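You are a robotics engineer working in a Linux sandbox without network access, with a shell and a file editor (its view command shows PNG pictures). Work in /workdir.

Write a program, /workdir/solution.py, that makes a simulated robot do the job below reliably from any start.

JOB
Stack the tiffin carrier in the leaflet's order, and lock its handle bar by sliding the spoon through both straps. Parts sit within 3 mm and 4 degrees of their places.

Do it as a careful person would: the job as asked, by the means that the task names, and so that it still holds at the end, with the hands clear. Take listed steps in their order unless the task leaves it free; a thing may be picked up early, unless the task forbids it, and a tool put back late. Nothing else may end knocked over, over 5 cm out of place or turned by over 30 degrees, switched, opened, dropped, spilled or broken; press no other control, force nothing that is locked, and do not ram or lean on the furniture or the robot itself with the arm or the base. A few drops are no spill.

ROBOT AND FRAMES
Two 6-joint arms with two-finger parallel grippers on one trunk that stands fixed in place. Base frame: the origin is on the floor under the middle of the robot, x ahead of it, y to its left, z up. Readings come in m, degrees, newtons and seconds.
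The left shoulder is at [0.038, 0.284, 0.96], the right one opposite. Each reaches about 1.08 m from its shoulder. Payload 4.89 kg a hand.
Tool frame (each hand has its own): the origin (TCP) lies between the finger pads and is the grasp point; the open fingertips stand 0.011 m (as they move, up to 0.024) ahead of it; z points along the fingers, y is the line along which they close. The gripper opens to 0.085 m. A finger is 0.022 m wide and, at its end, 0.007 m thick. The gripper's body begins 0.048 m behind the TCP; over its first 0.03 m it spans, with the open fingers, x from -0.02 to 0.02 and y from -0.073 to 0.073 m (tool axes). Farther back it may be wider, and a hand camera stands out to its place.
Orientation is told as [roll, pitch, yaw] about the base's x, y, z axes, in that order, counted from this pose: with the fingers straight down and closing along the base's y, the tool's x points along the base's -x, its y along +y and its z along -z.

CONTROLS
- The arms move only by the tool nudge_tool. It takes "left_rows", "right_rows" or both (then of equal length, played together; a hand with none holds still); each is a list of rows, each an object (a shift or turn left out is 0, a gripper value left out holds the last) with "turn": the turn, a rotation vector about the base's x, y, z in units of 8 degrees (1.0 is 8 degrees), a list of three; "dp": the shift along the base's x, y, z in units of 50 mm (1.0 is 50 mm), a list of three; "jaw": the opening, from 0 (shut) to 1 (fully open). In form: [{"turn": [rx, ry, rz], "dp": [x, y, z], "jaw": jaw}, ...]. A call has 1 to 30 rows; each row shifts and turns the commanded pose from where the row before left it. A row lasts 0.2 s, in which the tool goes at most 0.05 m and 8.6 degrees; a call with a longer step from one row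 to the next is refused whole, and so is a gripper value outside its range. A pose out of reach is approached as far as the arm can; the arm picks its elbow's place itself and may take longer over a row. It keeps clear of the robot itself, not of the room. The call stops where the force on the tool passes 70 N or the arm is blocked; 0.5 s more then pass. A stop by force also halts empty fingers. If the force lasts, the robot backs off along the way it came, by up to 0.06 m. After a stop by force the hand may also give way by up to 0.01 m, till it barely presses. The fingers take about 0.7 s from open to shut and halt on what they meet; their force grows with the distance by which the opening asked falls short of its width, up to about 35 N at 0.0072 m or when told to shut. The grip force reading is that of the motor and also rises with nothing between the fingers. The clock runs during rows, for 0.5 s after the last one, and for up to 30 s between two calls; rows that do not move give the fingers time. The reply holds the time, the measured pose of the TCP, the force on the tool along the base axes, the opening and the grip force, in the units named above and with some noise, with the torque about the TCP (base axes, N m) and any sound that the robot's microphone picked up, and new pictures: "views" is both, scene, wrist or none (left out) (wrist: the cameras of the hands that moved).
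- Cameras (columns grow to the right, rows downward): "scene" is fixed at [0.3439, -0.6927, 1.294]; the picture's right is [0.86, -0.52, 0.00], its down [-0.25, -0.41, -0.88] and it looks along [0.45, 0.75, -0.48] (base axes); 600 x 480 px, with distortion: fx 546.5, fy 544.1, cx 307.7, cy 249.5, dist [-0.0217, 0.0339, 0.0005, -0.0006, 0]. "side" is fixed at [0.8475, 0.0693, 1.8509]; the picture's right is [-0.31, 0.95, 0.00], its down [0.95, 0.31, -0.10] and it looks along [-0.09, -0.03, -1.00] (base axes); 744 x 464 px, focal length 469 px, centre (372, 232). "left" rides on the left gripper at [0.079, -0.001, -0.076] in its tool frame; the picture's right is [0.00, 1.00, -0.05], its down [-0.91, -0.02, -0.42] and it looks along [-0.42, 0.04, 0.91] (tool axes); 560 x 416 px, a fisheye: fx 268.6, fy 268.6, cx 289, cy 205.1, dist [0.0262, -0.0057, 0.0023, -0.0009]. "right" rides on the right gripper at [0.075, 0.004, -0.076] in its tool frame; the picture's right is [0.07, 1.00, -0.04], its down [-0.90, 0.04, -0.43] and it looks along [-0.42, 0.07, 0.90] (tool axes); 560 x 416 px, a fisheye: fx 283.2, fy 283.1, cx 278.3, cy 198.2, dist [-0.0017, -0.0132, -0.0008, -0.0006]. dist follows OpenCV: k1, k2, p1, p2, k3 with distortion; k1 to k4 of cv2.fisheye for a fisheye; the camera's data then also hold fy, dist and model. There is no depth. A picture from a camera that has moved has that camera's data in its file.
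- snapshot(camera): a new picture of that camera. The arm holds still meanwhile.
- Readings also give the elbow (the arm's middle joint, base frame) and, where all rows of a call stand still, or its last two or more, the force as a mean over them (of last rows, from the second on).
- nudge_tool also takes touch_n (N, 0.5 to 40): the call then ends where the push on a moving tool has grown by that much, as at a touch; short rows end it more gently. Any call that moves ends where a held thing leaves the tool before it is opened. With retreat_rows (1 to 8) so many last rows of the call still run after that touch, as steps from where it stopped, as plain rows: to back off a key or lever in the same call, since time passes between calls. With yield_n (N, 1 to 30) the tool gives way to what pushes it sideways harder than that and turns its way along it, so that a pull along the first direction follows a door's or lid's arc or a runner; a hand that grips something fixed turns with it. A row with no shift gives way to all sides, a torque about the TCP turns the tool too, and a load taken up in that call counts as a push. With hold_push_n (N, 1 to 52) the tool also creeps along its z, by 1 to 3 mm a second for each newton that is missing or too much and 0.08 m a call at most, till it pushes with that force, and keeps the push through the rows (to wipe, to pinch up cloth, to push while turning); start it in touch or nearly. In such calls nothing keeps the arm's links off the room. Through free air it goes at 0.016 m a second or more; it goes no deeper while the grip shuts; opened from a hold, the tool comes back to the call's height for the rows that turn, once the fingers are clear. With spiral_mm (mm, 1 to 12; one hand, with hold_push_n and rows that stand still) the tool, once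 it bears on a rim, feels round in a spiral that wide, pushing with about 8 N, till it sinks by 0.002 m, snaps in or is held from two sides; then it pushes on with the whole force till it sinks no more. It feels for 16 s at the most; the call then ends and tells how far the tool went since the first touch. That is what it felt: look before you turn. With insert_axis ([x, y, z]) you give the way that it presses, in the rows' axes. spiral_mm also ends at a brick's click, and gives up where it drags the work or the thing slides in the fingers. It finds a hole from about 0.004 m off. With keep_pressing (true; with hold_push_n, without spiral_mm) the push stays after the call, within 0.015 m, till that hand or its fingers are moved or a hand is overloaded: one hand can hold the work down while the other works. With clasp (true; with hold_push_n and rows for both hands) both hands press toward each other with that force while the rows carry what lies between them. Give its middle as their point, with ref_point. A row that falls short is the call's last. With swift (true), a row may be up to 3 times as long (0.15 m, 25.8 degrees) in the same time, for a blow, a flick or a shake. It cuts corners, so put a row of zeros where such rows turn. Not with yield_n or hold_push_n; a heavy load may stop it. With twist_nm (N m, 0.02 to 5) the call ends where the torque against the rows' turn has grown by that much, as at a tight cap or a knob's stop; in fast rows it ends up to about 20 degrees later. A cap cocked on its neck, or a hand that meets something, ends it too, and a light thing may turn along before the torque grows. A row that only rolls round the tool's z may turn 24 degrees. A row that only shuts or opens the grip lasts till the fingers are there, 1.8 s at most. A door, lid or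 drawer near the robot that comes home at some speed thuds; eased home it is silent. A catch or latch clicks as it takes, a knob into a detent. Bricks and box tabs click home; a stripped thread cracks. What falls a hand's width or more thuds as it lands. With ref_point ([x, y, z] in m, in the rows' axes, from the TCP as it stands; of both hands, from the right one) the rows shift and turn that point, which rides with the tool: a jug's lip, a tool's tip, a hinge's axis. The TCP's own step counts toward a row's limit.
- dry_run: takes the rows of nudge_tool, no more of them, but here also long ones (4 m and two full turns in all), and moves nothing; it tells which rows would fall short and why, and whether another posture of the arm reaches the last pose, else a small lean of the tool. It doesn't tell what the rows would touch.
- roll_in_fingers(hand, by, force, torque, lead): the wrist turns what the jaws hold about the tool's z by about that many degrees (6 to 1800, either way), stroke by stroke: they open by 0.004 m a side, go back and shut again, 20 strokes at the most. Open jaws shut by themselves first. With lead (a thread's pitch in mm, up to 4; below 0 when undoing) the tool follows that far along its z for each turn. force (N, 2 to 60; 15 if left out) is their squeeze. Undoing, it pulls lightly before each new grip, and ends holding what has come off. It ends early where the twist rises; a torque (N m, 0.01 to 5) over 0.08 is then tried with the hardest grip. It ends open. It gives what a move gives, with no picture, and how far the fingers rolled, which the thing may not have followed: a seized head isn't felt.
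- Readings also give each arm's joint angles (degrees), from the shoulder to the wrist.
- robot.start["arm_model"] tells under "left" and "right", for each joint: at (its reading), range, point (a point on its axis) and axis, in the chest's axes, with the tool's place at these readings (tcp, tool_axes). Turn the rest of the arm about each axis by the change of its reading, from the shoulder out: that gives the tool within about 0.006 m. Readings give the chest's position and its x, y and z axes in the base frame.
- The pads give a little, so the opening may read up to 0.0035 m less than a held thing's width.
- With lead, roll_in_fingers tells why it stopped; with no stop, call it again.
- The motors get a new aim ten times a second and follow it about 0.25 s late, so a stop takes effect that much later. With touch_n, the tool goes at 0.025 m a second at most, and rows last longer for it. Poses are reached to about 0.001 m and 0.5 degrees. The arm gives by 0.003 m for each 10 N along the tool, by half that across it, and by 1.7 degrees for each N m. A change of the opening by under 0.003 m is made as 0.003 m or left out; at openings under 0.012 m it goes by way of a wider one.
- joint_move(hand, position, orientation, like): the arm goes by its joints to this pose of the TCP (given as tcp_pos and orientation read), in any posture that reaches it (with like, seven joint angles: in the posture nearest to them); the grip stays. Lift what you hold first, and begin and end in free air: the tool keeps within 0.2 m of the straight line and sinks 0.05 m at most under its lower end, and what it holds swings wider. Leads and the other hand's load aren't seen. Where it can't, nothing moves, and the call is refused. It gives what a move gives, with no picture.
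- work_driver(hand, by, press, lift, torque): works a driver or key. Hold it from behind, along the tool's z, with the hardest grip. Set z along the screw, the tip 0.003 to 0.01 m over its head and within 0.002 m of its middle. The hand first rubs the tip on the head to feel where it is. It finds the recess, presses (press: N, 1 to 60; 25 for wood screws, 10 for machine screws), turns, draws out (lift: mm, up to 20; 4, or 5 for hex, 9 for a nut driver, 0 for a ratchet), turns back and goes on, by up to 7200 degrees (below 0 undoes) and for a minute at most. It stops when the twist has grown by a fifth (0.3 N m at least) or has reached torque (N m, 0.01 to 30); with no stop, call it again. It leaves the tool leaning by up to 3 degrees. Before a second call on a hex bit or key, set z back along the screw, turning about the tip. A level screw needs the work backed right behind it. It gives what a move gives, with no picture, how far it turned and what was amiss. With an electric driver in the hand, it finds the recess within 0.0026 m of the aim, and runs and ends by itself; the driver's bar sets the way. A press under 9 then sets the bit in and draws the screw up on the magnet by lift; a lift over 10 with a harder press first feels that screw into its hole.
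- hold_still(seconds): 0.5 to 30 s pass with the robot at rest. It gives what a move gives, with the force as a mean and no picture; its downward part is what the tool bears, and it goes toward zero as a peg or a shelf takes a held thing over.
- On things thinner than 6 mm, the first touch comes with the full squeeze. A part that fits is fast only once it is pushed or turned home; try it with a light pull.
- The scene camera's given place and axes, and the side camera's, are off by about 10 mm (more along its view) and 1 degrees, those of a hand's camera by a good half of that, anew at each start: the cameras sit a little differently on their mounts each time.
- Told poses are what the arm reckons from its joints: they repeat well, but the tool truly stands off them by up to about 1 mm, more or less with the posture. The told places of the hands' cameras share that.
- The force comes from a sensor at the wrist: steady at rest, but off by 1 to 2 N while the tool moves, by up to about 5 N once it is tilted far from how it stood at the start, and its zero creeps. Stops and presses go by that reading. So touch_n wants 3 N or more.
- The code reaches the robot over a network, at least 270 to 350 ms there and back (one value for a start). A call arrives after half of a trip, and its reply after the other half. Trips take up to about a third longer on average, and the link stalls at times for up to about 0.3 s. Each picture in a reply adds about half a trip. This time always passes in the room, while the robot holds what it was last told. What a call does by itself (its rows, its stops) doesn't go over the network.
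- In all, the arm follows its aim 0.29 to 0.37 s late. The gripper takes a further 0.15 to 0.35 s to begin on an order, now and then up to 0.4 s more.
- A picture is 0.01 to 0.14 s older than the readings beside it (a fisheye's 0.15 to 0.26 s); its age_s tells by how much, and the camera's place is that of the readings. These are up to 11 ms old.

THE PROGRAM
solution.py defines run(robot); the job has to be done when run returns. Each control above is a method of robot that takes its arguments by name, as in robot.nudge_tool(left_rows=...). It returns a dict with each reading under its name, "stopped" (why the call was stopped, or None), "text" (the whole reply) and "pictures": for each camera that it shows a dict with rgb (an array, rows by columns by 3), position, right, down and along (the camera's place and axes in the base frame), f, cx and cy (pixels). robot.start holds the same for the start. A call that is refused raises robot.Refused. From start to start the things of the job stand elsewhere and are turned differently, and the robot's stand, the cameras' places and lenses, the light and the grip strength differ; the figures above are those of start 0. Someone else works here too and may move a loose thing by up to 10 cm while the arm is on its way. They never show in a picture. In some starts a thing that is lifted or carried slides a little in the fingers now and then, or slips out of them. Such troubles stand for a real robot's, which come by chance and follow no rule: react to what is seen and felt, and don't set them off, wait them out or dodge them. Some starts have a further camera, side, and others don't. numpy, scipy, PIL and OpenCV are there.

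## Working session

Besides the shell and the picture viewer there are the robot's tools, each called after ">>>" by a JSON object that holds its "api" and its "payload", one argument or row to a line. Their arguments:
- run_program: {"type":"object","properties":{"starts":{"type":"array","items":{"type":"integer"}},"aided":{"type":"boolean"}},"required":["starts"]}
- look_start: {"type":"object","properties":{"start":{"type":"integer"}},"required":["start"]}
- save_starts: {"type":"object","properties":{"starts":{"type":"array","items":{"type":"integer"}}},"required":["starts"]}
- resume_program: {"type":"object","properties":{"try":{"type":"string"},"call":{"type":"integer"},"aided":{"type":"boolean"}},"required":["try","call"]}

Start 0 reads:
time: 0.0
left_tcp_pos: [0.5194, 0.2097, 1.0716]
left_orientation: [0.1, 0.0, -0.2]
left_wrist_force: [0.0, 0.0, 0.0]
left_wrist_torque: [0.0, 0.0, 0.0]
left_finger_gap: 0.0851
left_gripper_force: 0.0
left_joint angles: [9.3, 0.2, 0.0, 100.3, 100.5, 90.1, 9.1]
left_elbow: [0.0609, 0.4131, 1.385]
right_tcp_pos: [0.5269, -0.189, 1.1143]
right_orientation: [-0.1, 0.1, 0.1]
right_wrist_force: [0.0, 0.0, 0.0]
right_wrist_torque: [0.0, 0.0, 0.0]
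right_finger_gap: 0.0851
right_gripper_force: 0.1
right_joint angles: [11.5, 1.7, 0.0, 92.4, 94.0, 90.1, 11.4]
right_elbow: [0.0712, -0.411, 1.3851]
chest position: [0.0003, 0.0001, 0.9599]
chest axes: [[1.0, 0.0, 0.0], [0.0, 1.0, 0.0], [0.0, 0.0, 1.0]]
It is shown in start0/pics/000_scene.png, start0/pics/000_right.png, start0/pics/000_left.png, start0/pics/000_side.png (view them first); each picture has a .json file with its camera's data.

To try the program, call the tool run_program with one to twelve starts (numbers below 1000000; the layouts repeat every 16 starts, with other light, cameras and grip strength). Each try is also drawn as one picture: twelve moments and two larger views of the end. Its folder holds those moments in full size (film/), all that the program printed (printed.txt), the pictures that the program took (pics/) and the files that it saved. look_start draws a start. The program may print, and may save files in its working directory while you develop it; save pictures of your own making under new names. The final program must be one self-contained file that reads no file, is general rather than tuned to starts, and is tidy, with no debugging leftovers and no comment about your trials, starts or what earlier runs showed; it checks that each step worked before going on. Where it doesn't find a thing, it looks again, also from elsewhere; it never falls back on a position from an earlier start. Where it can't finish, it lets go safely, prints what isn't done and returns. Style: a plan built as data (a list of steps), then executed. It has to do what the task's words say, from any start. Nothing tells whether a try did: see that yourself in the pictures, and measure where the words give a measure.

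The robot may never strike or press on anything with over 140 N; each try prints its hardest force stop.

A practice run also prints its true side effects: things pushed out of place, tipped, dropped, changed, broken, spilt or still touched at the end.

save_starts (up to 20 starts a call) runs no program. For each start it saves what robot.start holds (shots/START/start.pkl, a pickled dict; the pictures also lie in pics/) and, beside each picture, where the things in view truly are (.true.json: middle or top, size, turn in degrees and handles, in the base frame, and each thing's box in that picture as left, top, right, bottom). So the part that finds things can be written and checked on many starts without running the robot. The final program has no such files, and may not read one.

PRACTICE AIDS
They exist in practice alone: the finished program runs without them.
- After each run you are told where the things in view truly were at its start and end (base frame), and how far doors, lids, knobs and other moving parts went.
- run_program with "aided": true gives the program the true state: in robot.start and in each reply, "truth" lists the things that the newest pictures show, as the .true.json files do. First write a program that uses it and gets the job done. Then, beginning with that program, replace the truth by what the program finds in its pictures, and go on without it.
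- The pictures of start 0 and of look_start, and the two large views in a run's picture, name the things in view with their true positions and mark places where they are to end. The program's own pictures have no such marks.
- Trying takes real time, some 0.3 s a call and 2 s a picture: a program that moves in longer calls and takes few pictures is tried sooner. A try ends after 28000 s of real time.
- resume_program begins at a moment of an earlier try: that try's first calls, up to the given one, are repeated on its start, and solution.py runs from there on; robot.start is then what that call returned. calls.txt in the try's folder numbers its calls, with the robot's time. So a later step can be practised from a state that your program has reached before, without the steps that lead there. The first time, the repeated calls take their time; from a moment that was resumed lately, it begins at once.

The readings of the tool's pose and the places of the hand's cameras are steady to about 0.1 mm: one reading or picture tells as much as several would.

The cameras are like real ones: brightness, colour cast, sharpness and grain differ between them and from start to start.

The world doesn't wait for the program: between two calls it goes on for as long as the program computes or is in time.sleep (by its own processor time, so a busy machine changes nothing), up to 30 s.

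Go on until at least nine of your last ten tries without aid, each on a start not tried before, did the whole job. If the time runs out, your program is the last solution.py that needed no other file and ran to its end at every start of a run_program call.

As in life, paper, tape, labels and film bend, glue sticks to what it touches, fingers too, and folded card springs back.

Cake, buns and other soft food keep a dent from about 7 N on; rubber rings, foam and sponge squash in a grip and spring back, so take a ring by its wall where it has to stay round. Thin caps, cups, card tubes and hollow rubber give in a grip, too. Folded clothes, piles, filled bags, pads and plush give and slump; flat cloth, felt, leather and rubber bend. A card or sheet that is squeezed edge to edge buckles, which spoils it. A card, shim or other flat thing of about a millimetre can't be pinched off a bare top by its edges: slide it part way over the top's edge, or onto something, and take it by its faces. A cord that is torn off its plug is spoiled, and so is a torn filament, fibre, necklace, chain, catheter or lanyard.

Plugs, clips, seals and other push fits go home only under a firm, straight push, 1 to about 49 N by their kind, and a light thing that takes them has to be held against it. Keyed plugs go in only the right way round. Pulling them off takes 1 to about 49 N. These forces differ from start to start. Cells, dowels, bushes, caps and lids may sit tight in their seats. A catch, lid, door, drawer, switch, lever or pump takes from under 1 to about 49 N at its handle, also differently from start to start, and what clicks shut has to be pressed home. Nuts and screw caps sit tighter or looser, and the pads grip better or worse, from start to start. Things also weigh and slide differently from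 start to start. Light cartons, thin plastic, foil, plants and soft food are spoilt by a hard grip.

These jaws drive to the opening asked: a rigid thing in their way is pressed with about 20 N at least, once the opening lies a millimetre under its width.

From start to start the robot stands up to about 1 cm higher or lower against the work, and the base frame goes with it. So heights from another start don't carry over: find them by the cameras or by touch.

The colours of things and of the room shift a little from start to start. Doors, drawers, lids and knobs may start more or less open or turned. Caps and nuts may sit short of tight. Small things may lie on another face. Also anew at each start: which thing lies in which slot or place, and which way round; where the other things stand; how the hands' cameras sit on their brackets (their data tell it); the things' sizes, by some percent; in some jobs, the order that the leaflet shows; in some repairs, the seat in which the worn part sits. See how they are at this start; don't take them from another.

```bash
cd /workdir; ls -laR . | head -60; for f in start0/pics/*.json; do echo $f; cat $f; echo; done; nproc; free -g
```

```text
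.:
total 16
drwxr-xr-x  4 agent agent 4096 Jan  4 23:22 .
drwxr-xr-x 22 root  root  4096 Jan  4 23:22 ..
drwxr-xr-x  2 agent agent 4096 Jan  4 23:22 pics
drwxr-xr-x  3 agent agent 4096 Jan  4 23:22 start0

./pics:
total 8
drwxr-xr-x 2 agent agent 4096 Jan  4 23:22 .
drwxr-xr-x 4 agent agent 4096 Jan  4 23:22 ..

./start0:
total 12
drwxr-xr-x 3 agent agent 4096 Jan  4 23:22 .
drwxr-xr-x 4 agent agent 4096 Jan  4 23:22 ..
drwxr-xr-x 2 agent agent 4096 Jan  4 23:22 pics

./start0/pics:
total 1524
drwxr-xr-x 2 agent agent   4096 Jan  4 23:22 .
drwxr-xr-x 3 agent agent   4096 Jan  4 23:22 ..
-rw-r--r-- 1 agent agent    275 Jan  1  1970 000_left.json
-rw-r--r-- 1 agent agent 314234 Jan  1  1970 000_left.png
-rw-r--r-- 1 agent agent    277 Jan  1  1970 000_right.json
-rw-r--r-- 1 agent agent 283477 Jan  1  1970 000_right.png
-rw-r--r-- 1 agent agent    276 Jan  1  1970 000_scene.json
-rw-r--r-- 1 agent agent 379484 Jan  1  1970 000_scene.png
-rw-r--r-- 1 agent agent    197 Jan  1  1970 000_side.json
-rw-r--r-- 1 agent agent 550459 Jan  1  1970 000_side.png
start0/pics/000_left.json
{"position": [0.4408, 0.2079, 1.1492], "right": [0.0075, 0.9987, 0.0497], "down": [0.9073, -0.0277, 0.4197], "along": [0.4206, 0.0418, -0.9063], "f": 268.6, "cx": 289.0, "cy": 205.1, "fy": 268.6, "dist": [0.0262, -0.0057, 0.0023, -0.0009], "model": "fisheye", "age_s": 0.195}
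start0/pics/000_right.json
{"position": [0.4523, -0.1851, 1.1901], "right": [-0.0692, 0.9966, 0.0436], "down": [0.9056, 0.0445, 0.422], "along": [0.4187, 0.0687, -0.9055], "f": 283.2, "cx": 278.3, "cy": 198.2, "fy": 283.1, "dist": [-0.0017, -0.0132, -0.0008, -0.0006], "model": "fisheye", "age_s": 0.187}
start0/pics/000_scene.json
{"position": [0.3439, -0.6927, 1.294], "right": [0.8567, -0.5158, 0.0], "down": [-0.2488, -0.4132, -0.876], "along": [0.4518, 0.7505, -0.4823], "f": 546.5, "cx": 307.7, "cy": 249.5, "fy": 544.1, "dist": [-0.0217, 0.0339, 0.0005, -0.0006, 0], "model": "radial", "age_s": 0.039}
start0/pics/000_side.json
{"position": [0.8475, 0.0693, 1.8509], "right": [-0.312, 0.9501, 0.0], "down": [0.9455, 0.3105, -0.0977], "along": [-0.0929, -0.0305, -0.9952], "f": 469.0, "cx": 372.0, "cy": 232.0, "age_s": 0.038}
2
               total        used        free      shared  buff/cache   available
Mem:               3           0           3           0           0           3
Swap:              0           0           0
```

View /workdir/start0/pics/000_scene.png

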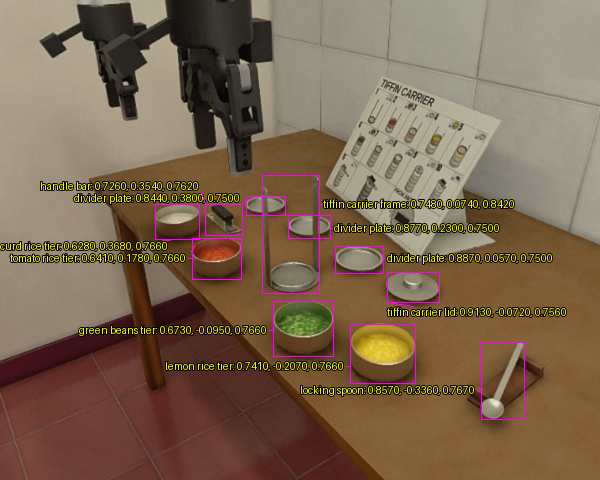

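View /workdir/start0/pics/000_right.png

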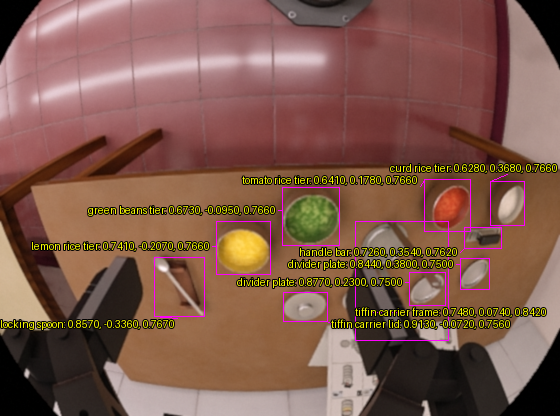

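View /workdir/start0/pics/000_left.png

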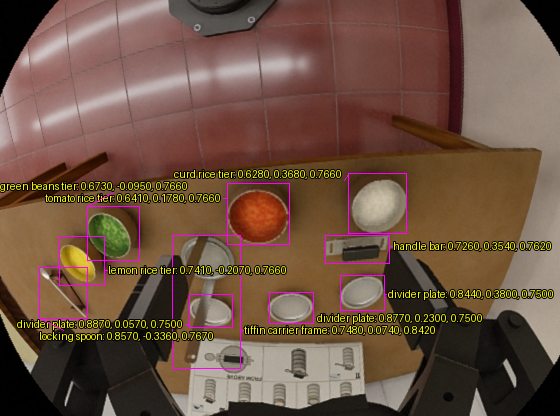

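View /workdir/start0/pics/000_side.png

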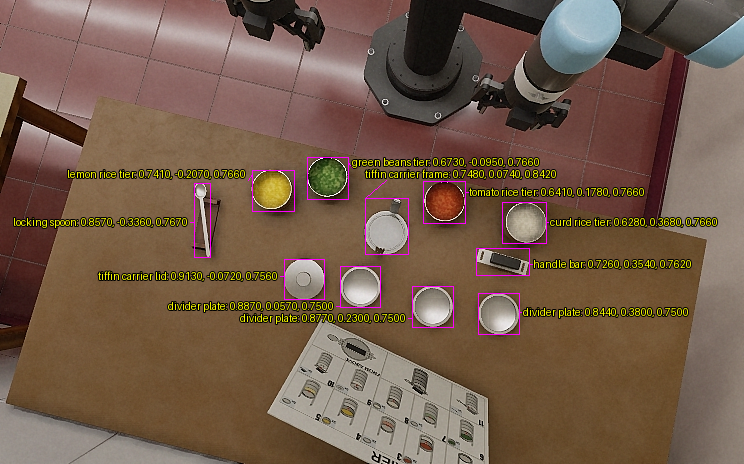

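>>> {"api": "save_starts", "payload": {
  "starts": [0,1,2,3,4,5,6,7,8,9,10,11,12,13,14,15,16,17,18,19]
}}

```text
shots/0: start.pkl, pics/000_scene.true.json, pics/000_right.true.json, pics/000_left.true.json, pics/000_side.true.json
shots/1: start.pkl, pics/000_scene.true.json, pics/000_right.true.json, pics/000_left.true.json, pics/000_side.true.json
shots/2: start.pkl, pics/000_scene.true.json, pics/000_right.true.json, pics/000_left.true.json, pics/000_side.true.json
shots/3: start.pkl, pics/000_scene.true.json, pics/000_right.true.json, pics/000_left.true.json, pics/000_side.true.json
shots/4: start.pkl, pics/000_scene.true.json, pics/000_right.true.json, pics/000_left.true.json, pics/000_side.true.json
shots/5: start.pkl, pics/000_scene.true.json, pics/000_right.true.json, pics/000_left.true.json, pics/000_side.true.json
shots/6: start.pkl, pics/000_scene.true.json, pics/000_right.true.json, pics/000_left.true.json, pics/000_side.true.json
shots/7: start.pkl, pics/000_scene.true.json, pics/000_right.true.json, pics/000_left.true.json, pics/000_side.true.json
shots/8: start.pkl, pics/000_scene.true.json, pics/000_right.true.json, pics/000_left.true.json, pics/000_side.true.json
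shots/9: start.pkl, pics/000_scene.true.json, pics/000_right.true.json, pics/000_left.true.json, pics/000_side.true.json
shots/10: start.pkl, pics/000_scene.true.json, pics/000_right.true.json, pics/000_left.true.json, pics/000_side.true.json
shots/11: start.pkl, pics/000_scene.true.json, pics/000_right.true.json, pics/000_left.true.json, pics/000_side.true.json
shots/12: start.pkl, pics/000_scene.true.json, pics/000_right.true.json, pics/000_left.true.json, pics/000_side.true.json
shots/13: start.pkl, pics/000_scene.true.json, pics/000_right.true.json, pics/000_left.true.json, pics/000_side.true.json
shots/14: start.pkl, pics/000_scene.true.json, pics/000_right.true.json, pics/000_left.true.json, pics/000_side.true.json
shots/15: start.pkl, pics/000_scene.true.json, pics/000_right.true.json, pics/000_left.true.json, pics/000_side.true.json
shots/16: start.pkl, pics/000_scene.true.json, pics/000_right.true.json, pics/000_left.true.json, pics/000_side.true.json
shots/17: start.pkl, pics/000_scene.true.json, pics/000_right.true.json, pics/000_left.true.json, pics/000_side.true.json
shots/18: start.pkl, pics/000_scene.true.json, pics/000_right.true.json, pics/000_left.true.json, pics/000_side.true.json
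shots/19: start.pkl, pics/000_scene.true.json, pics/000_right.true.json, pics/000_left.true.json, pics/000_side.true.json
```

```bash
cd /workdir; ls -R shots/0; cat shots/0/pics/000_scene.true.json; echo; python3 -c "
import pickle
d=pickle.load(open('shots/0/start.pkl','rb'))
for k,v in d.items():
    if k=='pictures':
        for c,p in v.items(): print(c,{a:(b if a!='rgb' else b.shape) for a,b in p.items()})
    else: print(k,v)
"; python3 -c "import cv2,scipy,numpy,sys;print(cv2.__version__,scipy.__version__,numpy.__version__,sys.version)"; pip list 2>/dev/null
```

```text
shots/0:
pics
start.pkl

shots/0/pics:
000_left.json
000_left.png
000_left.true.json
000_right.json
000_right.png
000_right.true.json
000_scene.json
000_scene.png
000_scene.true.json
000_side.json
000_side.png
000_side.true.json
{"time_s": 0.0, "things": [{"name": "tiffin carrier frame", "centre": [0.748, 0.074, 0.842], "size": [0.102, 0.102, 0.195], "yaw": 179.0, "tilt": 0, "foot_top_z": [0.744, 0.94], "box": [262, 175, 319, 293]}, {"name": "tomato rice tier", "centre": [0.641, 0.178, 0.766], "size": [0.091, 0.091, 0.044], "yaw": -81.0, "tilt": 0, "foot_top_z": [0.744, 0.788], "box": [192, 238, 241, 279]}, {"name": "divider plate", "centre": [0.877, 0.23, 0.75], "size": [0.093, 0.093, 0.01], "yaw": -90.0, "tilt": 0, "foot_top_z": [0.745, 0.755], "box": [288, 215, 330, 238]}, {"name": "lemon rice tier", "centre": [0.741, -0.207, 0.766], "size": [0.091, 0.091, 0.044], "yaw": -96.0, "tilt": 0, "foot_top_z": [0.744, 0.788], "box": [350, 324, 415, 383]}, {"name": "divider plate", "centre": [0.844, 0.38, 0.75], "size": [0.093, 0.093, 0.01], "yaw": -149.0, "tilt": 0, "foot_top_z": [0.745, 0.755], "box": [246, 196, 285, 215]}, {"name": "green beans tier", "centre": [0.673, -0.095, 0.766], "size": [0.091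, 0.091, 0.044], "yaw": -20.0, "tilt": 0, "foot_top_z": [0.744, 0.788], "box": [273, 301, 333, 356]}, {"name": "divider plate", "centre": [0.887, 0.057, 0.75], "size": [0.093, 0.093, 0.01], "yaw": 178.0, "tilt": 0, "foot_top_z": [0.745, 0.755], "box": [335, 246, 383, 273]}, {"name": "curd rice tier", "centre": [0.628, 0.368, 0.766], "size": [0.091, 0.091, 0.044], "yaw": 33.0, "tilt": 0, "foot_top_z": [0.744, 0.788], "box": [155, 204, 199, 239]}, {"name": "tiffin carrier lid", "centre": [0.913, -0.072, 0.756], "size": [0.093, 0.093, 0.024], "yaw": 101.0, "tilt": 0, "foot_top_z": [0.744, 0.768], "box": [387, 272, 439, 302]}, {"name": "handle bar", "centre": [0.726, 0.354, 0.762], "size": [0.12, 0.032, 0.034], "yaw": 93.0, "tilt": 0, "foot_top_z": [0.744, 0.779], "box": [205, 204, 242, 235]}, {"name": "locking spoon", "centre": [0.857, -0.336, 0.767], "size": [0.175, 0.028, 0.007], "yaw": -153.0, "tilt": 0, "foot_top_z": [0.763, 0.77], "box": [481, 342, 524, 419]}]}
stopped None
text time: 0.0
left_tcp_pos: [0.5194, 0.2097, 1.0716]
left_orientation: [0.1, 0.0, -0.2]
left_wrist_force: [0.0, 0.0, 0.0]
left_wrist_torque: [0.0, 0.0, 0.0]
left_finger_gap: 0.0851
left_gripper_force: 0.0
left_joint angles: [9.3, 0.2, 0.0, 100.3, 100.5, 90.1, 9.1]
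left_elbow: [0.0609, 0.4131, 1.385]
right_tcp_pos: [0.5269, -0.189, 1.1143]
right_orientation: [-0.1, 0.1, 0.1]
right_wrist_force: [0.0, 0.0, 0.0]
right_wrist_torque: [0.0, 0.0, 0.0]
right_finger_gap: 0.0851
right_gripper_force: 0.1
right_joint angles: [11.5, 1.7, 0.0, 92.4, 94.0, 90.1, 11.4]
right_elbow: [0.0712, -0.411, 1.3851]
chest position: [0.0003, 0.0001, 0.9599]
chest axes: [[1.0, 0.0, 0.0], [0.0, 1.0, 0.0], [0.0, 0.0, 1.0]]
time 0.0
left_tcp_pos [0.5194, 0.2097, 1.0716]
left_orientation [0.1, 0.0, -0.2]
left_wrist_force [0.0, 0.0, 0.0]
left_wrist_torque [0.0, 0.0, 0.0]
left_finger_gap 0.0851
left_gripper_force 0.0
left_joint angles [9.3, 0.2, 0.0, 100.3, 100.5, 90.1, 9.1]
left_elbow [0.0609, 0.4131, 1.385]
right_tcp_pos [0.5269, -0.189, 1.1143]
right_orientation [-0.1, 0.1, 0.1]
right_wrist_force [0.0, 0.0, 0.0]
right_wrist_torque [0.0, 0.0, 0.0]
right_finger_gap 0.0851
right_gripper_force 0.1
right_joint angles [11.5, 1.7, 0.0, 92.4, 94.0, 90.1, 11.4]
right_elbow [0.0712, -0.411, 1.3851]
chest position [0.0003, 0.0001, 0.9599]
chest axes [[1.0, 0.0, 0.0], [0.0, 1.0, 0.0], [0.0, 0.0, 1.0]]
scene {'position': array([ 0.3439, -0.6927,  1.294 ]), 'right': array([ 0.8567, -0.5158,  0.    ]), 'down': array([-0.2488, -0.4132, -0.876 ]), 'along': array([ 0.4518,  0.7505, -0.4823]), 'f': 546.5, 'cx': 307.7, 'cy': 249.5, 'fy': 544.1, 'dist': array([-0.0217,  0.0339,  0.0005, -0.0006,  0.    ]), 'model': 'radial', 'age_s': 0.039, 'rgb': (480, 600, 3)}
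right {'position': array([ 0.4523, -0.1851,  1.1901]), 'right': array([-0.0692,  0.9966,  0.0436]), 'down': array([0.9056, 0.0445, 0.422 ]), 'along': array([ 0.4187,  0.0687, -0.9055]), 'f': 283.2, 'cx': 278.3, 'cy': 198.2, 'fy': 283.1, 'dist': array([-0.0017, -0.0132, -0.0008, -0.0006]), 'model': 'fisheye', 'age_s': 0.187, 'rgb': (416, 560, 3)}
left {'position': array([0.4408, 0.2079, 1.1492]), 'right': array([0.0075, 0.9987, 0.0497]), 'down': array([ 0.9073, -0.0277,  0.4197]), 'along': array([ 0.4206,  0.0418, -0.9063]), 'f': 268.6, 'cx': 289.0, 'cy': 205.1, 'fy': 268.6, 'dist': array([ 0.0262, -0.0057,  0.0023, -0.0009]), 'model': 'fisheye', 'age_s': 0.195, 'rgb': (416, 560, 3)}
side {'position': array([0.8475, 0.0693, 1.8509]), 'right': array([-0.312 ,  0.9501,  0.    ]), 'down': array([ 0.9455,  0.3105, -0.0977]), 'along': array([-0.0929, -0.0305, -0.9952]), 'f': 469.0, 'cx': 372.0, 'cy': 232.0, 'age_s': 0.038, 'rgb': (464, 744, 3)}
arm_model {'left': {'at': [9.29, 0.25, 0.0, 100.28, 100.54, 90.12, 9.1], 'range': [[-170.0, 170.0], [-95.0, 112.0], [0.0, 0.0], [2.0, 164.0], [-66.0, 273.0], [-170.0, 170.0], [-175.0, 175.0]], 'point': [[0.06, 0.42, 0.0], [0.0377, 0.2838, 0.0], [0.0377, 0.2838, 0.0], [0.0607, 0.4128, 0.425], [0.441, 0.3506, 0.3534], [0.4205, 0.2252, 0.3534], [0.5193, 0.2093, 0.2534]], 'axis': [[0.0, 0.0, -1.0], [0.1614, 0.9869, 0.0], [0.0, 0.0, 0.0], [0.1614, 0.9869, 0.0], [-0.1614, -0.9869, 0.0], [0.9869, -0.1614, 0.0001], [-0.0005, -0.0021, 1.0]], 'slides': [False, False, False, False, False, False, False], 'tcp': [0.5193, 0.2096, 0.1113], 'tool_axes': [[-1.0, 0.0033, -0.0005], [0.0033, 1.0, 0.0021], [0.0005, 0.0021, -1.0]]}, 'right': {'at': [11.47, 1.73, 0.0, 92.39, 94.03, 90.1, 11.41], 'range': [[-170.0, 170.0], [-95.0, 112.0], [0.0, 0.0], [2.0, 164.0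], [-66.0, 273.0], [-170.0, 170.0], [-175.0, 175.0]], 'point': [[0.06, -0.42, 0.0], [0.0326, -0.2848, 0.0], [0.0326, -0.2848, 0.0], [0.0712, -0.4106, 0.4248], [0.4544, -0.3329, 0.3966], [0.4291, -0.2084, 0.3966], [0.527, -0.1887, 0.2965]], 'axis': [[0.0, 0.0, 1.0], [-0.1988, 0.98, 0.0], [0.0, 0.0, 0.0], [-0.1988, 0.98, 0.0], [0.1988, -0.98, 0.0], [-0.98, -0.1988, 0.0016], [-0.0012, -0.0021, -1.0]], 'slides': [False, False, False, False, False, False, False], 'tcp': [0.5268, -0.189, 0.1544], 'tool_axes': [[-1.0, -0.0011, 0.0012], [-0.0011, 1.0, -0.0021], [-0.0012, -0.0021, -1.0]]}}
4.12.0 1.16.1 2.3.5 3.13.15 (main, Aug  5 2026, 12:25:43) [GCC 15.3.0]
```

```bash
cd /workdir; mkdir -p dev; cat > dev/summ.py <<'E'
import pickle,json,glob,sys
import numpy as np
for s in range(20):
    d=pickle.load(open(f'shots/{s}/start.pkl','rb'))
    print('=====',s,d['left_tcp_pos'],d['right_tcp_pos'],d['left_orientation'],d['right_orientation'],d['chest position'])
    for c,p in d['pictures'].items(): print('  ',c,p['position'],p['along'],p['f'],p['rgb'].shape,p.get('model'))
    t=json.load(open(f'shots/{s}/pics/000_side.true.json'))['things']
    for x in t: print('    ',x['name'],x['centre'],x['size'],x['yaw'],x['foot_top_z'],{k:v for k,v in x.items() if k not in('name','centre','size','yaw','foot_top_z','box','tilt')})
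E
python3 dev/summ.py | head -120
```

```text
===== 0 [0.5194, 0.2097, 1.0716] [0.5269, -0.189, 1.1143] [0.1, 0.0, -0.2] [-0.1, 0.1, 0.1] [0.0003, 0.0001, 0.9599]
   scene [ 0.3439 -0.6927  1.294 ] [ 0.4518  0.7505 -0.4823] 546.5 (480, 600, 3) radial
   right [ 0.4523 -0.1851  1.1901] [ 0.4187  0.0687 -0.9055] 283.2 (416, 560, 3) fisheye
   left [0.4408 0.2079 1.1492] [ 0.4206  0.0418 -0.9063] 268.6 (416, 560, 3) fisheye
   side [0.8475 0.0693 1.8509] [-0.0929 -0.0305 -0.9952] 469.0 (464, 744, 3) None
     tiffin carrier frame [0.748, 0.074, 0.842] [0.102, 0.102, 0.195] 179.0 [0.744, 0.94] {}
     tomato rice tier [0.641, 0.178, 0.766] [0.091, 0.091, 0.044] -81.0 [0.744, 0.788] {}
     divider plate [0.877, 0.23, 0.75] [0.093, 0.093, 0.01] -90.0 [0.745, 0.755] {}
     lemon rice tier [0.741, -0.207, 0.766] [0.091, 0.091, 0.044] -96.0 [0.744, 0.788] {}
     divider plate [0.844, 0.38, 0.75] [0.093, 0.093, 0.01] -149.0 [0.745, 0.755] {}
     green beans tier [0.673, -0.095, 0.766] [0.091, 0.091, 0.044] -20.0 [0.744, 0.788] {}
     divider plate [0.887, 0.057, 0.75] [0.093, 0.093, 0.01] 178.0 [0.745, 0.755] {}
     curd rice tier [0.628, 0.368, 0.766] [0.091, 0.091, 0.044] 33.0 [0.744, 0.788] {}
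     tiffin carrier lid [0.913, -0.072, 0.756] [0.093, 0.093, 0.024] 101.0 [0.744, 0.768] {}
     handle bar [0.726, 0.354, 0.762] [0.12, 0.032, 0.034] 93.0 [0.744, 0.779] {}
     locking spoon [0.857, -0.336, 0.767] [0.175, 0.028, 0.007] -153.0 [0.763, 0.77] {}
===== 1 [0.6737, 0.2699, 1.0402] [0.6117, -0.1737, 1.0605] [-0.1, -0.1, -0.4] [0.0, 0.0, 0.1] [0.0, 0.0, 0.9598]
   scene [ 0.3111 -0.6747  1.1244] [ 0.5498  0.7716 -0.32  ] 636.8 (480, 600, 3) radial
   right [ 0.5311 -0.1692  1.1372] [ 0.3661  0.0051 -0.9305] 257.6 (416, 560, 3) fisheye
   left [0.5964 0.2732 1.1163] [ 0.3882  0.007  -0.9216] 273.6 (416, 560, 3) fisheye
   side [0.8573 0.0312 1.8678] [-0.0601  0.043  -0.9973] 611.5 (464, 744, 3) None
     tiffin carrier frame [0.821, 0.096, 0.847] [0.103, 0.103, 0.197] -94.0 [0.748, 0.945] {}
     tomato rice tier [0.702, -0.045, 0.77] [0.092, 0.092, 0.044] 3.0 [0.748, 0.792] {}
     divider plate [0.849, 0.237, 0.753] [0.094, 0.094, 0.011] -101.0 [0.748, 0.759] {}
     lemon rice tier [0.664, 0.314, 0.77] [0.092, 0.092, 0.044] -165.0 [0.748, 0.792] {}
     divider plate [0.89, 0.359, 0.753] [0.094, 0.094, 0.011] -164.0 [0.748, 0.759] {}
     green beans tier [0.664, 0.086, 0.77] [0.092, 0.092, 0.044] -130.0 [0.748, 0.792] {}
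     divider plate [0.839, -0.051, 0.753] [0.094, 0.094, 0.011] -12.0 [0.748, 0.759] {}
     curd rice tier [0.634, -0.214, 0.77] [0.092, 0.092, 0.044] 42.0 [0.748, 0.792] {}
     tiffin carrier lid [0.837, -0.198, 0.76] [0.094, 0.094, 0.024] -91.0 [0.748, 0.772] {}
     handle bar [0.847, 0.509, 0.765] [0.121, 0.033, 0.035] 171.0 [0.748, 0.783] {}
     locking spoon [0.819, -0.322, 0.772] [0.177, 0.028, 0.007] 157.0 [0.767, 0.777] {}
     wooden spoon rest [0.821, -0.323, 0.759] [0.138, 0.047, 0.022] 157.0 [0.748, 0.77] {}
===== 2 [0.5411, 0.2565, 1.0201] [0.5394, -0.1524, 1.0495] [0.0, 0.0, -0.1] [0.0, 0.0, -0.1] [0.0004, -0.0003, 0.9601]
   scene [0.4872 0.8713 1.2339] [ 0.3884 -0.8046 -0.4493] 521.6 (480, 600, 3) radial
   right [ 0.4561 -0.1521  1.1281] [ 0.4502  0.0092 -0.8929] 282.8 (416, 560, 3) fisheye
   left [0.4635 0.2622 1.0988] [ 0.423  -0.0176 -0.906 ] 273.2 (416, 560, 3) fisheye
   side [ 0.6739 -0.0542  1.8301] [ 0.1406  0.1374 -0.9805] 531.7 (464, 744, 3) None
     tiffin carrier frame [0.85, 0.128, 0.839] [0.103, 0.103, 0.198] 164.0 [0.74, 0.938] {}
     tomato rice tier [0.706, -0.027, 0.762] [0.092, 0.092, 0.044] 14.0 [0.74, 0.784] {}
     divider plate [0.828, 0.265, 0.745] [0.094, 0.094, 0.011] -161.0 [0.74, 0.751] {}
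     lemon rice tier [0.639, 0.339, 0.762] [0.092, 0.092, 0.044] -111.0 [0.74, 0.784] {}
     divider plate [0.815, 0.38, 0.745] [0.094, 0.094, 0.011] -70.0 [0.74, 0.751] {}
     green beans tier [0.649, 0.164, 0.762] [0.092, 0.092, 0.044] 25.0 [0.74, 0.784] {}
     divider plate [0.877, -0.063, 0.745] [0.094, 0.094, 0.011] 179.0 [0.74, 0.751] {}
     curd rice tier [0.671, -0.165, 0.762] [0.092, 0.092, 0.044] 90.0 [0.74, 0.784] {}
     tiffin carrier lid [0.929, -0.164, 0.752] [0.094, 0.094, 0.024] 161.0 [0.74, 0.764] {}
     handle bar [0.748, 0.465, 0.757] [0.121, 0.033, 0.035] -156.0 [0.74, 0.775] {}
     locking spoon [0.9, -0.31, 0.762] [0.178, 0.028, 0.007] -151.0 [0.758, 0.766] {}
===== 3 [0.5387, 0.2786, 1.0707] [0.6445, -0.2664, 1.0495] [0.0, 0.0, 0.0] [0.1, 0.0, 0.1] [0.0001, 0.0001, 0.9599]
   scene [ 0.2886 -0.769   1.1089] [ 0.5079  0.8233 -0.2536] 624.2 (480, 600, 3) radial
   right [ 0.5643 -0.2717  1.1248] [ 0.4911  0.0699 -0.8683] 273.2 (416, 560, 3) fisheye
   left [0.4579 0.275  1.1481] [ 0.4589 -0.027  -0.8881] 252.3 (416, 560, 3) fisheye
   side [0.6036 0.0548 1.9372] [ 0.1593  0.0062 -0.9872] 574.1 (464, 744, 3) None
     tiffin carrier frame [0.717, 0.094, 0.843] [0.103, 0.103, 0.197] -90.0 [0.745, 0.942] {}
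     tomato rice tier [0.743, 0.423, 0.767] [0.092, 0.092, 0.044] -148.0 [0.745, 0.789] {}
     divider plate [0.885, 0.267, 0.75] [0.094, 0.094, 0.011] 17.0 [0.745, 0.755] {}
     lemon rice tier [0.733, -0.126, 0.767] [0.092, 0.092, 0.044] 172.0 [0.745, 0.789] {}
     divider plate [0.915, 0.385, 0.75] [0.094, 0.094, 0.011] -86.0 [0.745, 0.755] {}
     green beans tier [0.695, 0.298, 0.767] [0.092, 0.092, 0.044] 107.0 [0.745, 0.789] {}
     divider plate [0.887, -0.101, 0.75] [0.094, 0.094, 0.011] -86.0 [0.745, 0.755] {}
     curd rice tier [0.878, 0.069, 0.767] [0.092, 0.092, 0.044] 168.0 [0.745, 0.789] {}
     tiffin carrier lid [0.971, -0.228, 0.757] [0.094, 0.094, 0.024] -99.0 [0.745, 0.769] {}
     handle bar [1.022, 0.508, 0.762] [0.121, 0.033, 0.035] -60.0 [0.745, 0.779] {}
     locking spoon [0.812, -0.333, 0.767] [0.177, 0.028, 0.007] 150.0 [0.764, 0.77] {}
     wooden spoon rest [0.815, -0.336, 0.756] [0.121, 0.041, 0.022] 135.0 [0.745, 0.767] {}
===== 4 [0.5793, 0.2672, 1.0633] [0.5013, -0.2507, 1.1023] [0.1, -0.1, -0.1] [0.0, 0.0, 0.0] [-0.0, 0.0, 0.96]
   scene [0.2016 0.7116 1.0925] [ 0.6103 -0.7354 -0.2945] 536.1 (480, 600, 3) radial
   right [ 0.4183 -0.2506  1.1775] [ 0.4104 -0.0267 -0.9115] 290.7 (416, 560, 3) fisheye
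   left [0.5021 0.2683 1.1438] [ 0.3736 -0.0677 -0.9251] 247.0 (416, 560, 3) fisheye
   side [0.6099 0.0689 1.8055] [ 0.1459 -0.1169 -0.9824] 519.8 (464, 744, 3) None
     tiffin carrier frame [0.826, 0.041, 0.835] [0.102, 0.102, 0.196] -104.0 [0.737, 0.933] {}
     tomato rice tier [0.751, -0.18, 0.759] [0.092, 0.092, 0.044] -119.0 [0.737, 0.781] {}
     divider plate [0.882, 0.214, 0.743] [0.094, 0.094, 0.011] 27.0 [0.737, 0.748] {}
     lemon rice tier [0.706, 0.317, 0.759] [0.092, 0.092, 0.044] 80.0 [0.737, 0.781] {}
     divider plate [0.815, 0.352, 0.743] [0.094, 0.094, 0.011] 9.0 [0.737, 0.748] {}
     green beans tier [0.754, 0.22, 0.759] [0.092, 0.092, 0.044] -98.0 [0.737, 0.781] {}
     divider plate [0.93, -0.107, 0.743] [0.094, 0.094, 0.011] -74.0 [0.737, 0.748] {}
     curd rice tier [0.721, -0.005, 0.759] [0.092, 0.092, 0.044] -98.0 [0.737, 0.781] {}
     tiffin carrier lid [0.897, -0.23, 0.749] [0.094, 0.094, 0.024] -85.0 [0.737, 0.761] {}
     handle bar [0.694, 0.439, 0.755] [0.12, 0.032, 0.034] -1.0 [0.737, 0.772] {}
     locking spoon [0.81, -0.338, 0.759] [0.176, 0.028, 0.007] -177.0 [0.756, 0.763] {}
===== 5 [0.503, 0.2473, 1.0843] [0.6161, -0.2245, 1.0551] [0.0, 0.0, 0.0] [0.0, 0.0, 0.0] [0.0002, 0.0002, 0.96]
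   scene [ 0.2683 -0.7435  1.1098] [ 0.58    0.7623 -0.2872] 587.6 (480, 600, 3) radial
   right [ 0.5327 -0.2253  1.1338] [ 0.3513 -0.014  -0.9361] 272.8 (416, 560, 3) fisheye
   left [0.4266 0.2461 1.1634] [ 0.3608  0.0404 -0.9318] 277.9 (416, 560, 3) fisheye
   side [0.5104 0.3272 1.8612] [ 0.3311 -0.2108 -0.9198] 637.4 (464, 744, 3) None
     tiffin carrier frame [0.91, 0.048, 0.834] [0.107, 0.107, 0.205] 166.0 [0.732, 0.936] {}
     tomato rice tier [0.661, -0.235, 0.755] [0.096, 0.096, 0.046] -93.0 [0.732, 0.778] {}
     divider plate [0.879, 0.235, 0.737] [0.098, 0.098, 0.011] -92.0 [0.732, 0.743] {}
     lemon rice tier [0.691, -0.12, 0.755] [0.096, 0.096, 0.046] -75.0 [0.732, 0.778] {}
     divider plate [0.798, 0.404, 0.737] [0.098, 0.098, 0.011] -93.0 [0.732, 0.743] {}
     green beans tier [0.716, 0.227, 0.755] [0.096, 0.096, 0.046] 46.0 [0.732, 0.778] {}
     divider plate [0.894, -0.107, 0.737] [0.098, 0.098, 0.011] -102.0 [0.732, 0.743] {}
     curd rice tier [0.766, 0.092, 0.755] [0.096, 0.096, 0.046] 43.0 [0.732, 0.778] {}
     tiffin carrier lid [0.915, -0.273, 0.744] [0.098, 0.098, 0.025] -104.0 [0.732, 0.757] {}
     handle bar [0.912, 0.553, 0.75] [0.125, 0.034, 0.036] 138.0 [0.732, 0.768] {}
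     locking spoon [0.792, -0.387, 0.756] [0.184, 0.029, 0.007] -161.0 [0.752, 0.761] {}
     wooden spoon rest [0.793, -0.386, 0.743] [0.135, 0.046, 0.024] -161.0 [0.732, 0.755] {}
===== 6 [0.6166, 0.3604, 1.0938] [0.5213, -0.2052, 1.0645] [-0.1, 0.0, 0.1] [-0.1, 0.0, -0.1] [0.0, -0.0001, 0.9601]
   scene [0.6591 0.9135 1.3199] [ 0.1121 -0.8271 -0.5508] 482.0 (480, 600, 3) radial
   right [ 0.4434 -0.1997  1.1403] [ 0.4871 -0.0452 -0.8722] 266.7 (416, 560, 3) fisheye
   left [0.536  0.3628 1.1717] [ 0.3982  0.024  -0.917 ] 266.4 (416, 560, 3) fisheye
   side [0.495  0.0577 1.875 ] [ 0.2299 -0.0436 -0.9722] 579.4 (464, 744, 3) None
     tiffin carrier frame [0.915, 0.117, 0.842] [0.103, 0.103, 0.197] 174.0 [0.743, 0.94] {}
     tomato rice tier [0.805, -0.029, 0.765] [0.092, 0.092, 0.044] -135.0 [0.743, 0.787] {}
     divider plate [0.721, 0.289, 0.748] [0.094, 0.094, 0.011] -86.0 [0.743, 0.754] {}
     lemon rice tier [0.661, 0.113, 0.765] [0.092, 0.092, 0.044] 87.0 [0.743, 0.787] {}
     divider plate [0.89, 0.346, 0.748] [0.094, 0.094, 0.011] -122.0 [0.743, 0.754] {}
     green beans tier [0.821, -0.428, 0.765] [0.092, 0.092, 0.044] 48.0 [0.743, 0.787] {}
     divider plate [0.927, -0.082, 0.748] [0.094, 0.094, 0.011] -107.0 [0.743, 0.754] {}
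     curd rice tier [0.651, 0.469, 0.765] [0.092, 0.092, 0.044] -22.0 [0.743, 0.787] {}
     tiffin carrier lid [0.907, -0.199, 0.755] [0.094, 0.094, 0.024] 118.0 [0.743, 0.767] {}
     handle bar [0.883, 0.463, 0.76] [0.121, 0.033, 0.035] -2.0 [0.743, 0.778] {}
     locking spoon [0.725, -0.246, 0.764] [0.177, 0.028, 0.007] -148.0 [0.761, 0.767] {}
     wooden spoon rest [0.732, -0.243, 0.753] [0.121, 0.041, 0.02] -166.0 [0.743, 0.764] {}
===== 7 [0.5667, 0.2132, 1.1129] [0.6513, -0.2892, 1.0214] [0.0, 0.0, 0.0] [0.0, 0.0, 0.0] [-0.0, -0.0001, 0.96]
   scene [0.1203 0.6692 1.2011] [ 0.7055 -0.61   -0.3608] 541.6 (480, 600, 3) radial
   right [ 0.5697 -0.2934  1.0991] [ 0.3853  0.0187 -0.9226] 259.5 (416, 560, 3) fisheye
   left [0.4925 0.2191 1.1895] [ 0.4783  0.0385 -0.8774] 256.1 (416, 560, 3) fisheyeTraceback (most recent call last):
  File "/workdir/dev/summ.py", line 8, in <module>
    for x in t: print('    ',x['name'],x['centre'],x['size'],x['yaw'],x['foot_top_z'],{k:v for k,v in x.items() if k not in('name','centre','size','yaw','foot_top_z','box','tilt')})
                ~~~~~^^^^^^^^^^^^^^^^^^^^^^^^^^^^^^^^^^^^^^^^^^^^^^^^^^^^^^^^^^^^^^^^^^^^^^^^^^^^^^^^^^^^^^^^^^^^^^^^^^^^^^^^^^^^^^^^^^^^^^^^^^^^^^^^^^^^^^^^^^^^^^^^^^^^^^^^^^^^^^^^
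BrokenPipeError: [Errno 32] Broken pipe
```

```bash
cd /workdir; cat > dev/mont.py <<'E'
import sys,cv2,numpy as np
def mont(files,cols,out,scale=1.0):
    ims=[cv2.imread(f) if isinstance(f,str) else f for f in files]
    ims=[cv2.resize(i,None,fx=scale,fy=scale,interpolation=cv2.INTER_AREA if scale<1 else cv2.INTER_CUBIC) for i in ims]
    h=max(i.shape[0] for i in ims);w=max(i.shape[1] for i in ims)
    rows=(len(ims)+cols-1)//cols
    M=np.zeros((rows*h,cols*w,3),np.uint8)
    for k,i in enumerate(ims):
        if i.ndim==2: i=cv2.cvtColor(i,cv2.COLOR_GRAY2BGR)
        M[k//cols*h:k//cols*h+i.shape[0],k%cols*w:k%cols*w+i.shape[1]]=i
    cv2.imwrite(out,M)
if __name__=='__main__':
    mont(sys.argv[4:],int(sys.argv[2]),sys.argv[1],float(sys.argv[3]))
E
python3 dev/mont.py dev/m1.png 3 1 shots/{0,1,2,3,4,5}/pics/000_scene.png;  python3 dev/mont.py dev/m2.png 3 0.8 shots/{0,1,2,3,4,5,6,7,8}/pics/000_side.png
```

```text
(no output)
```

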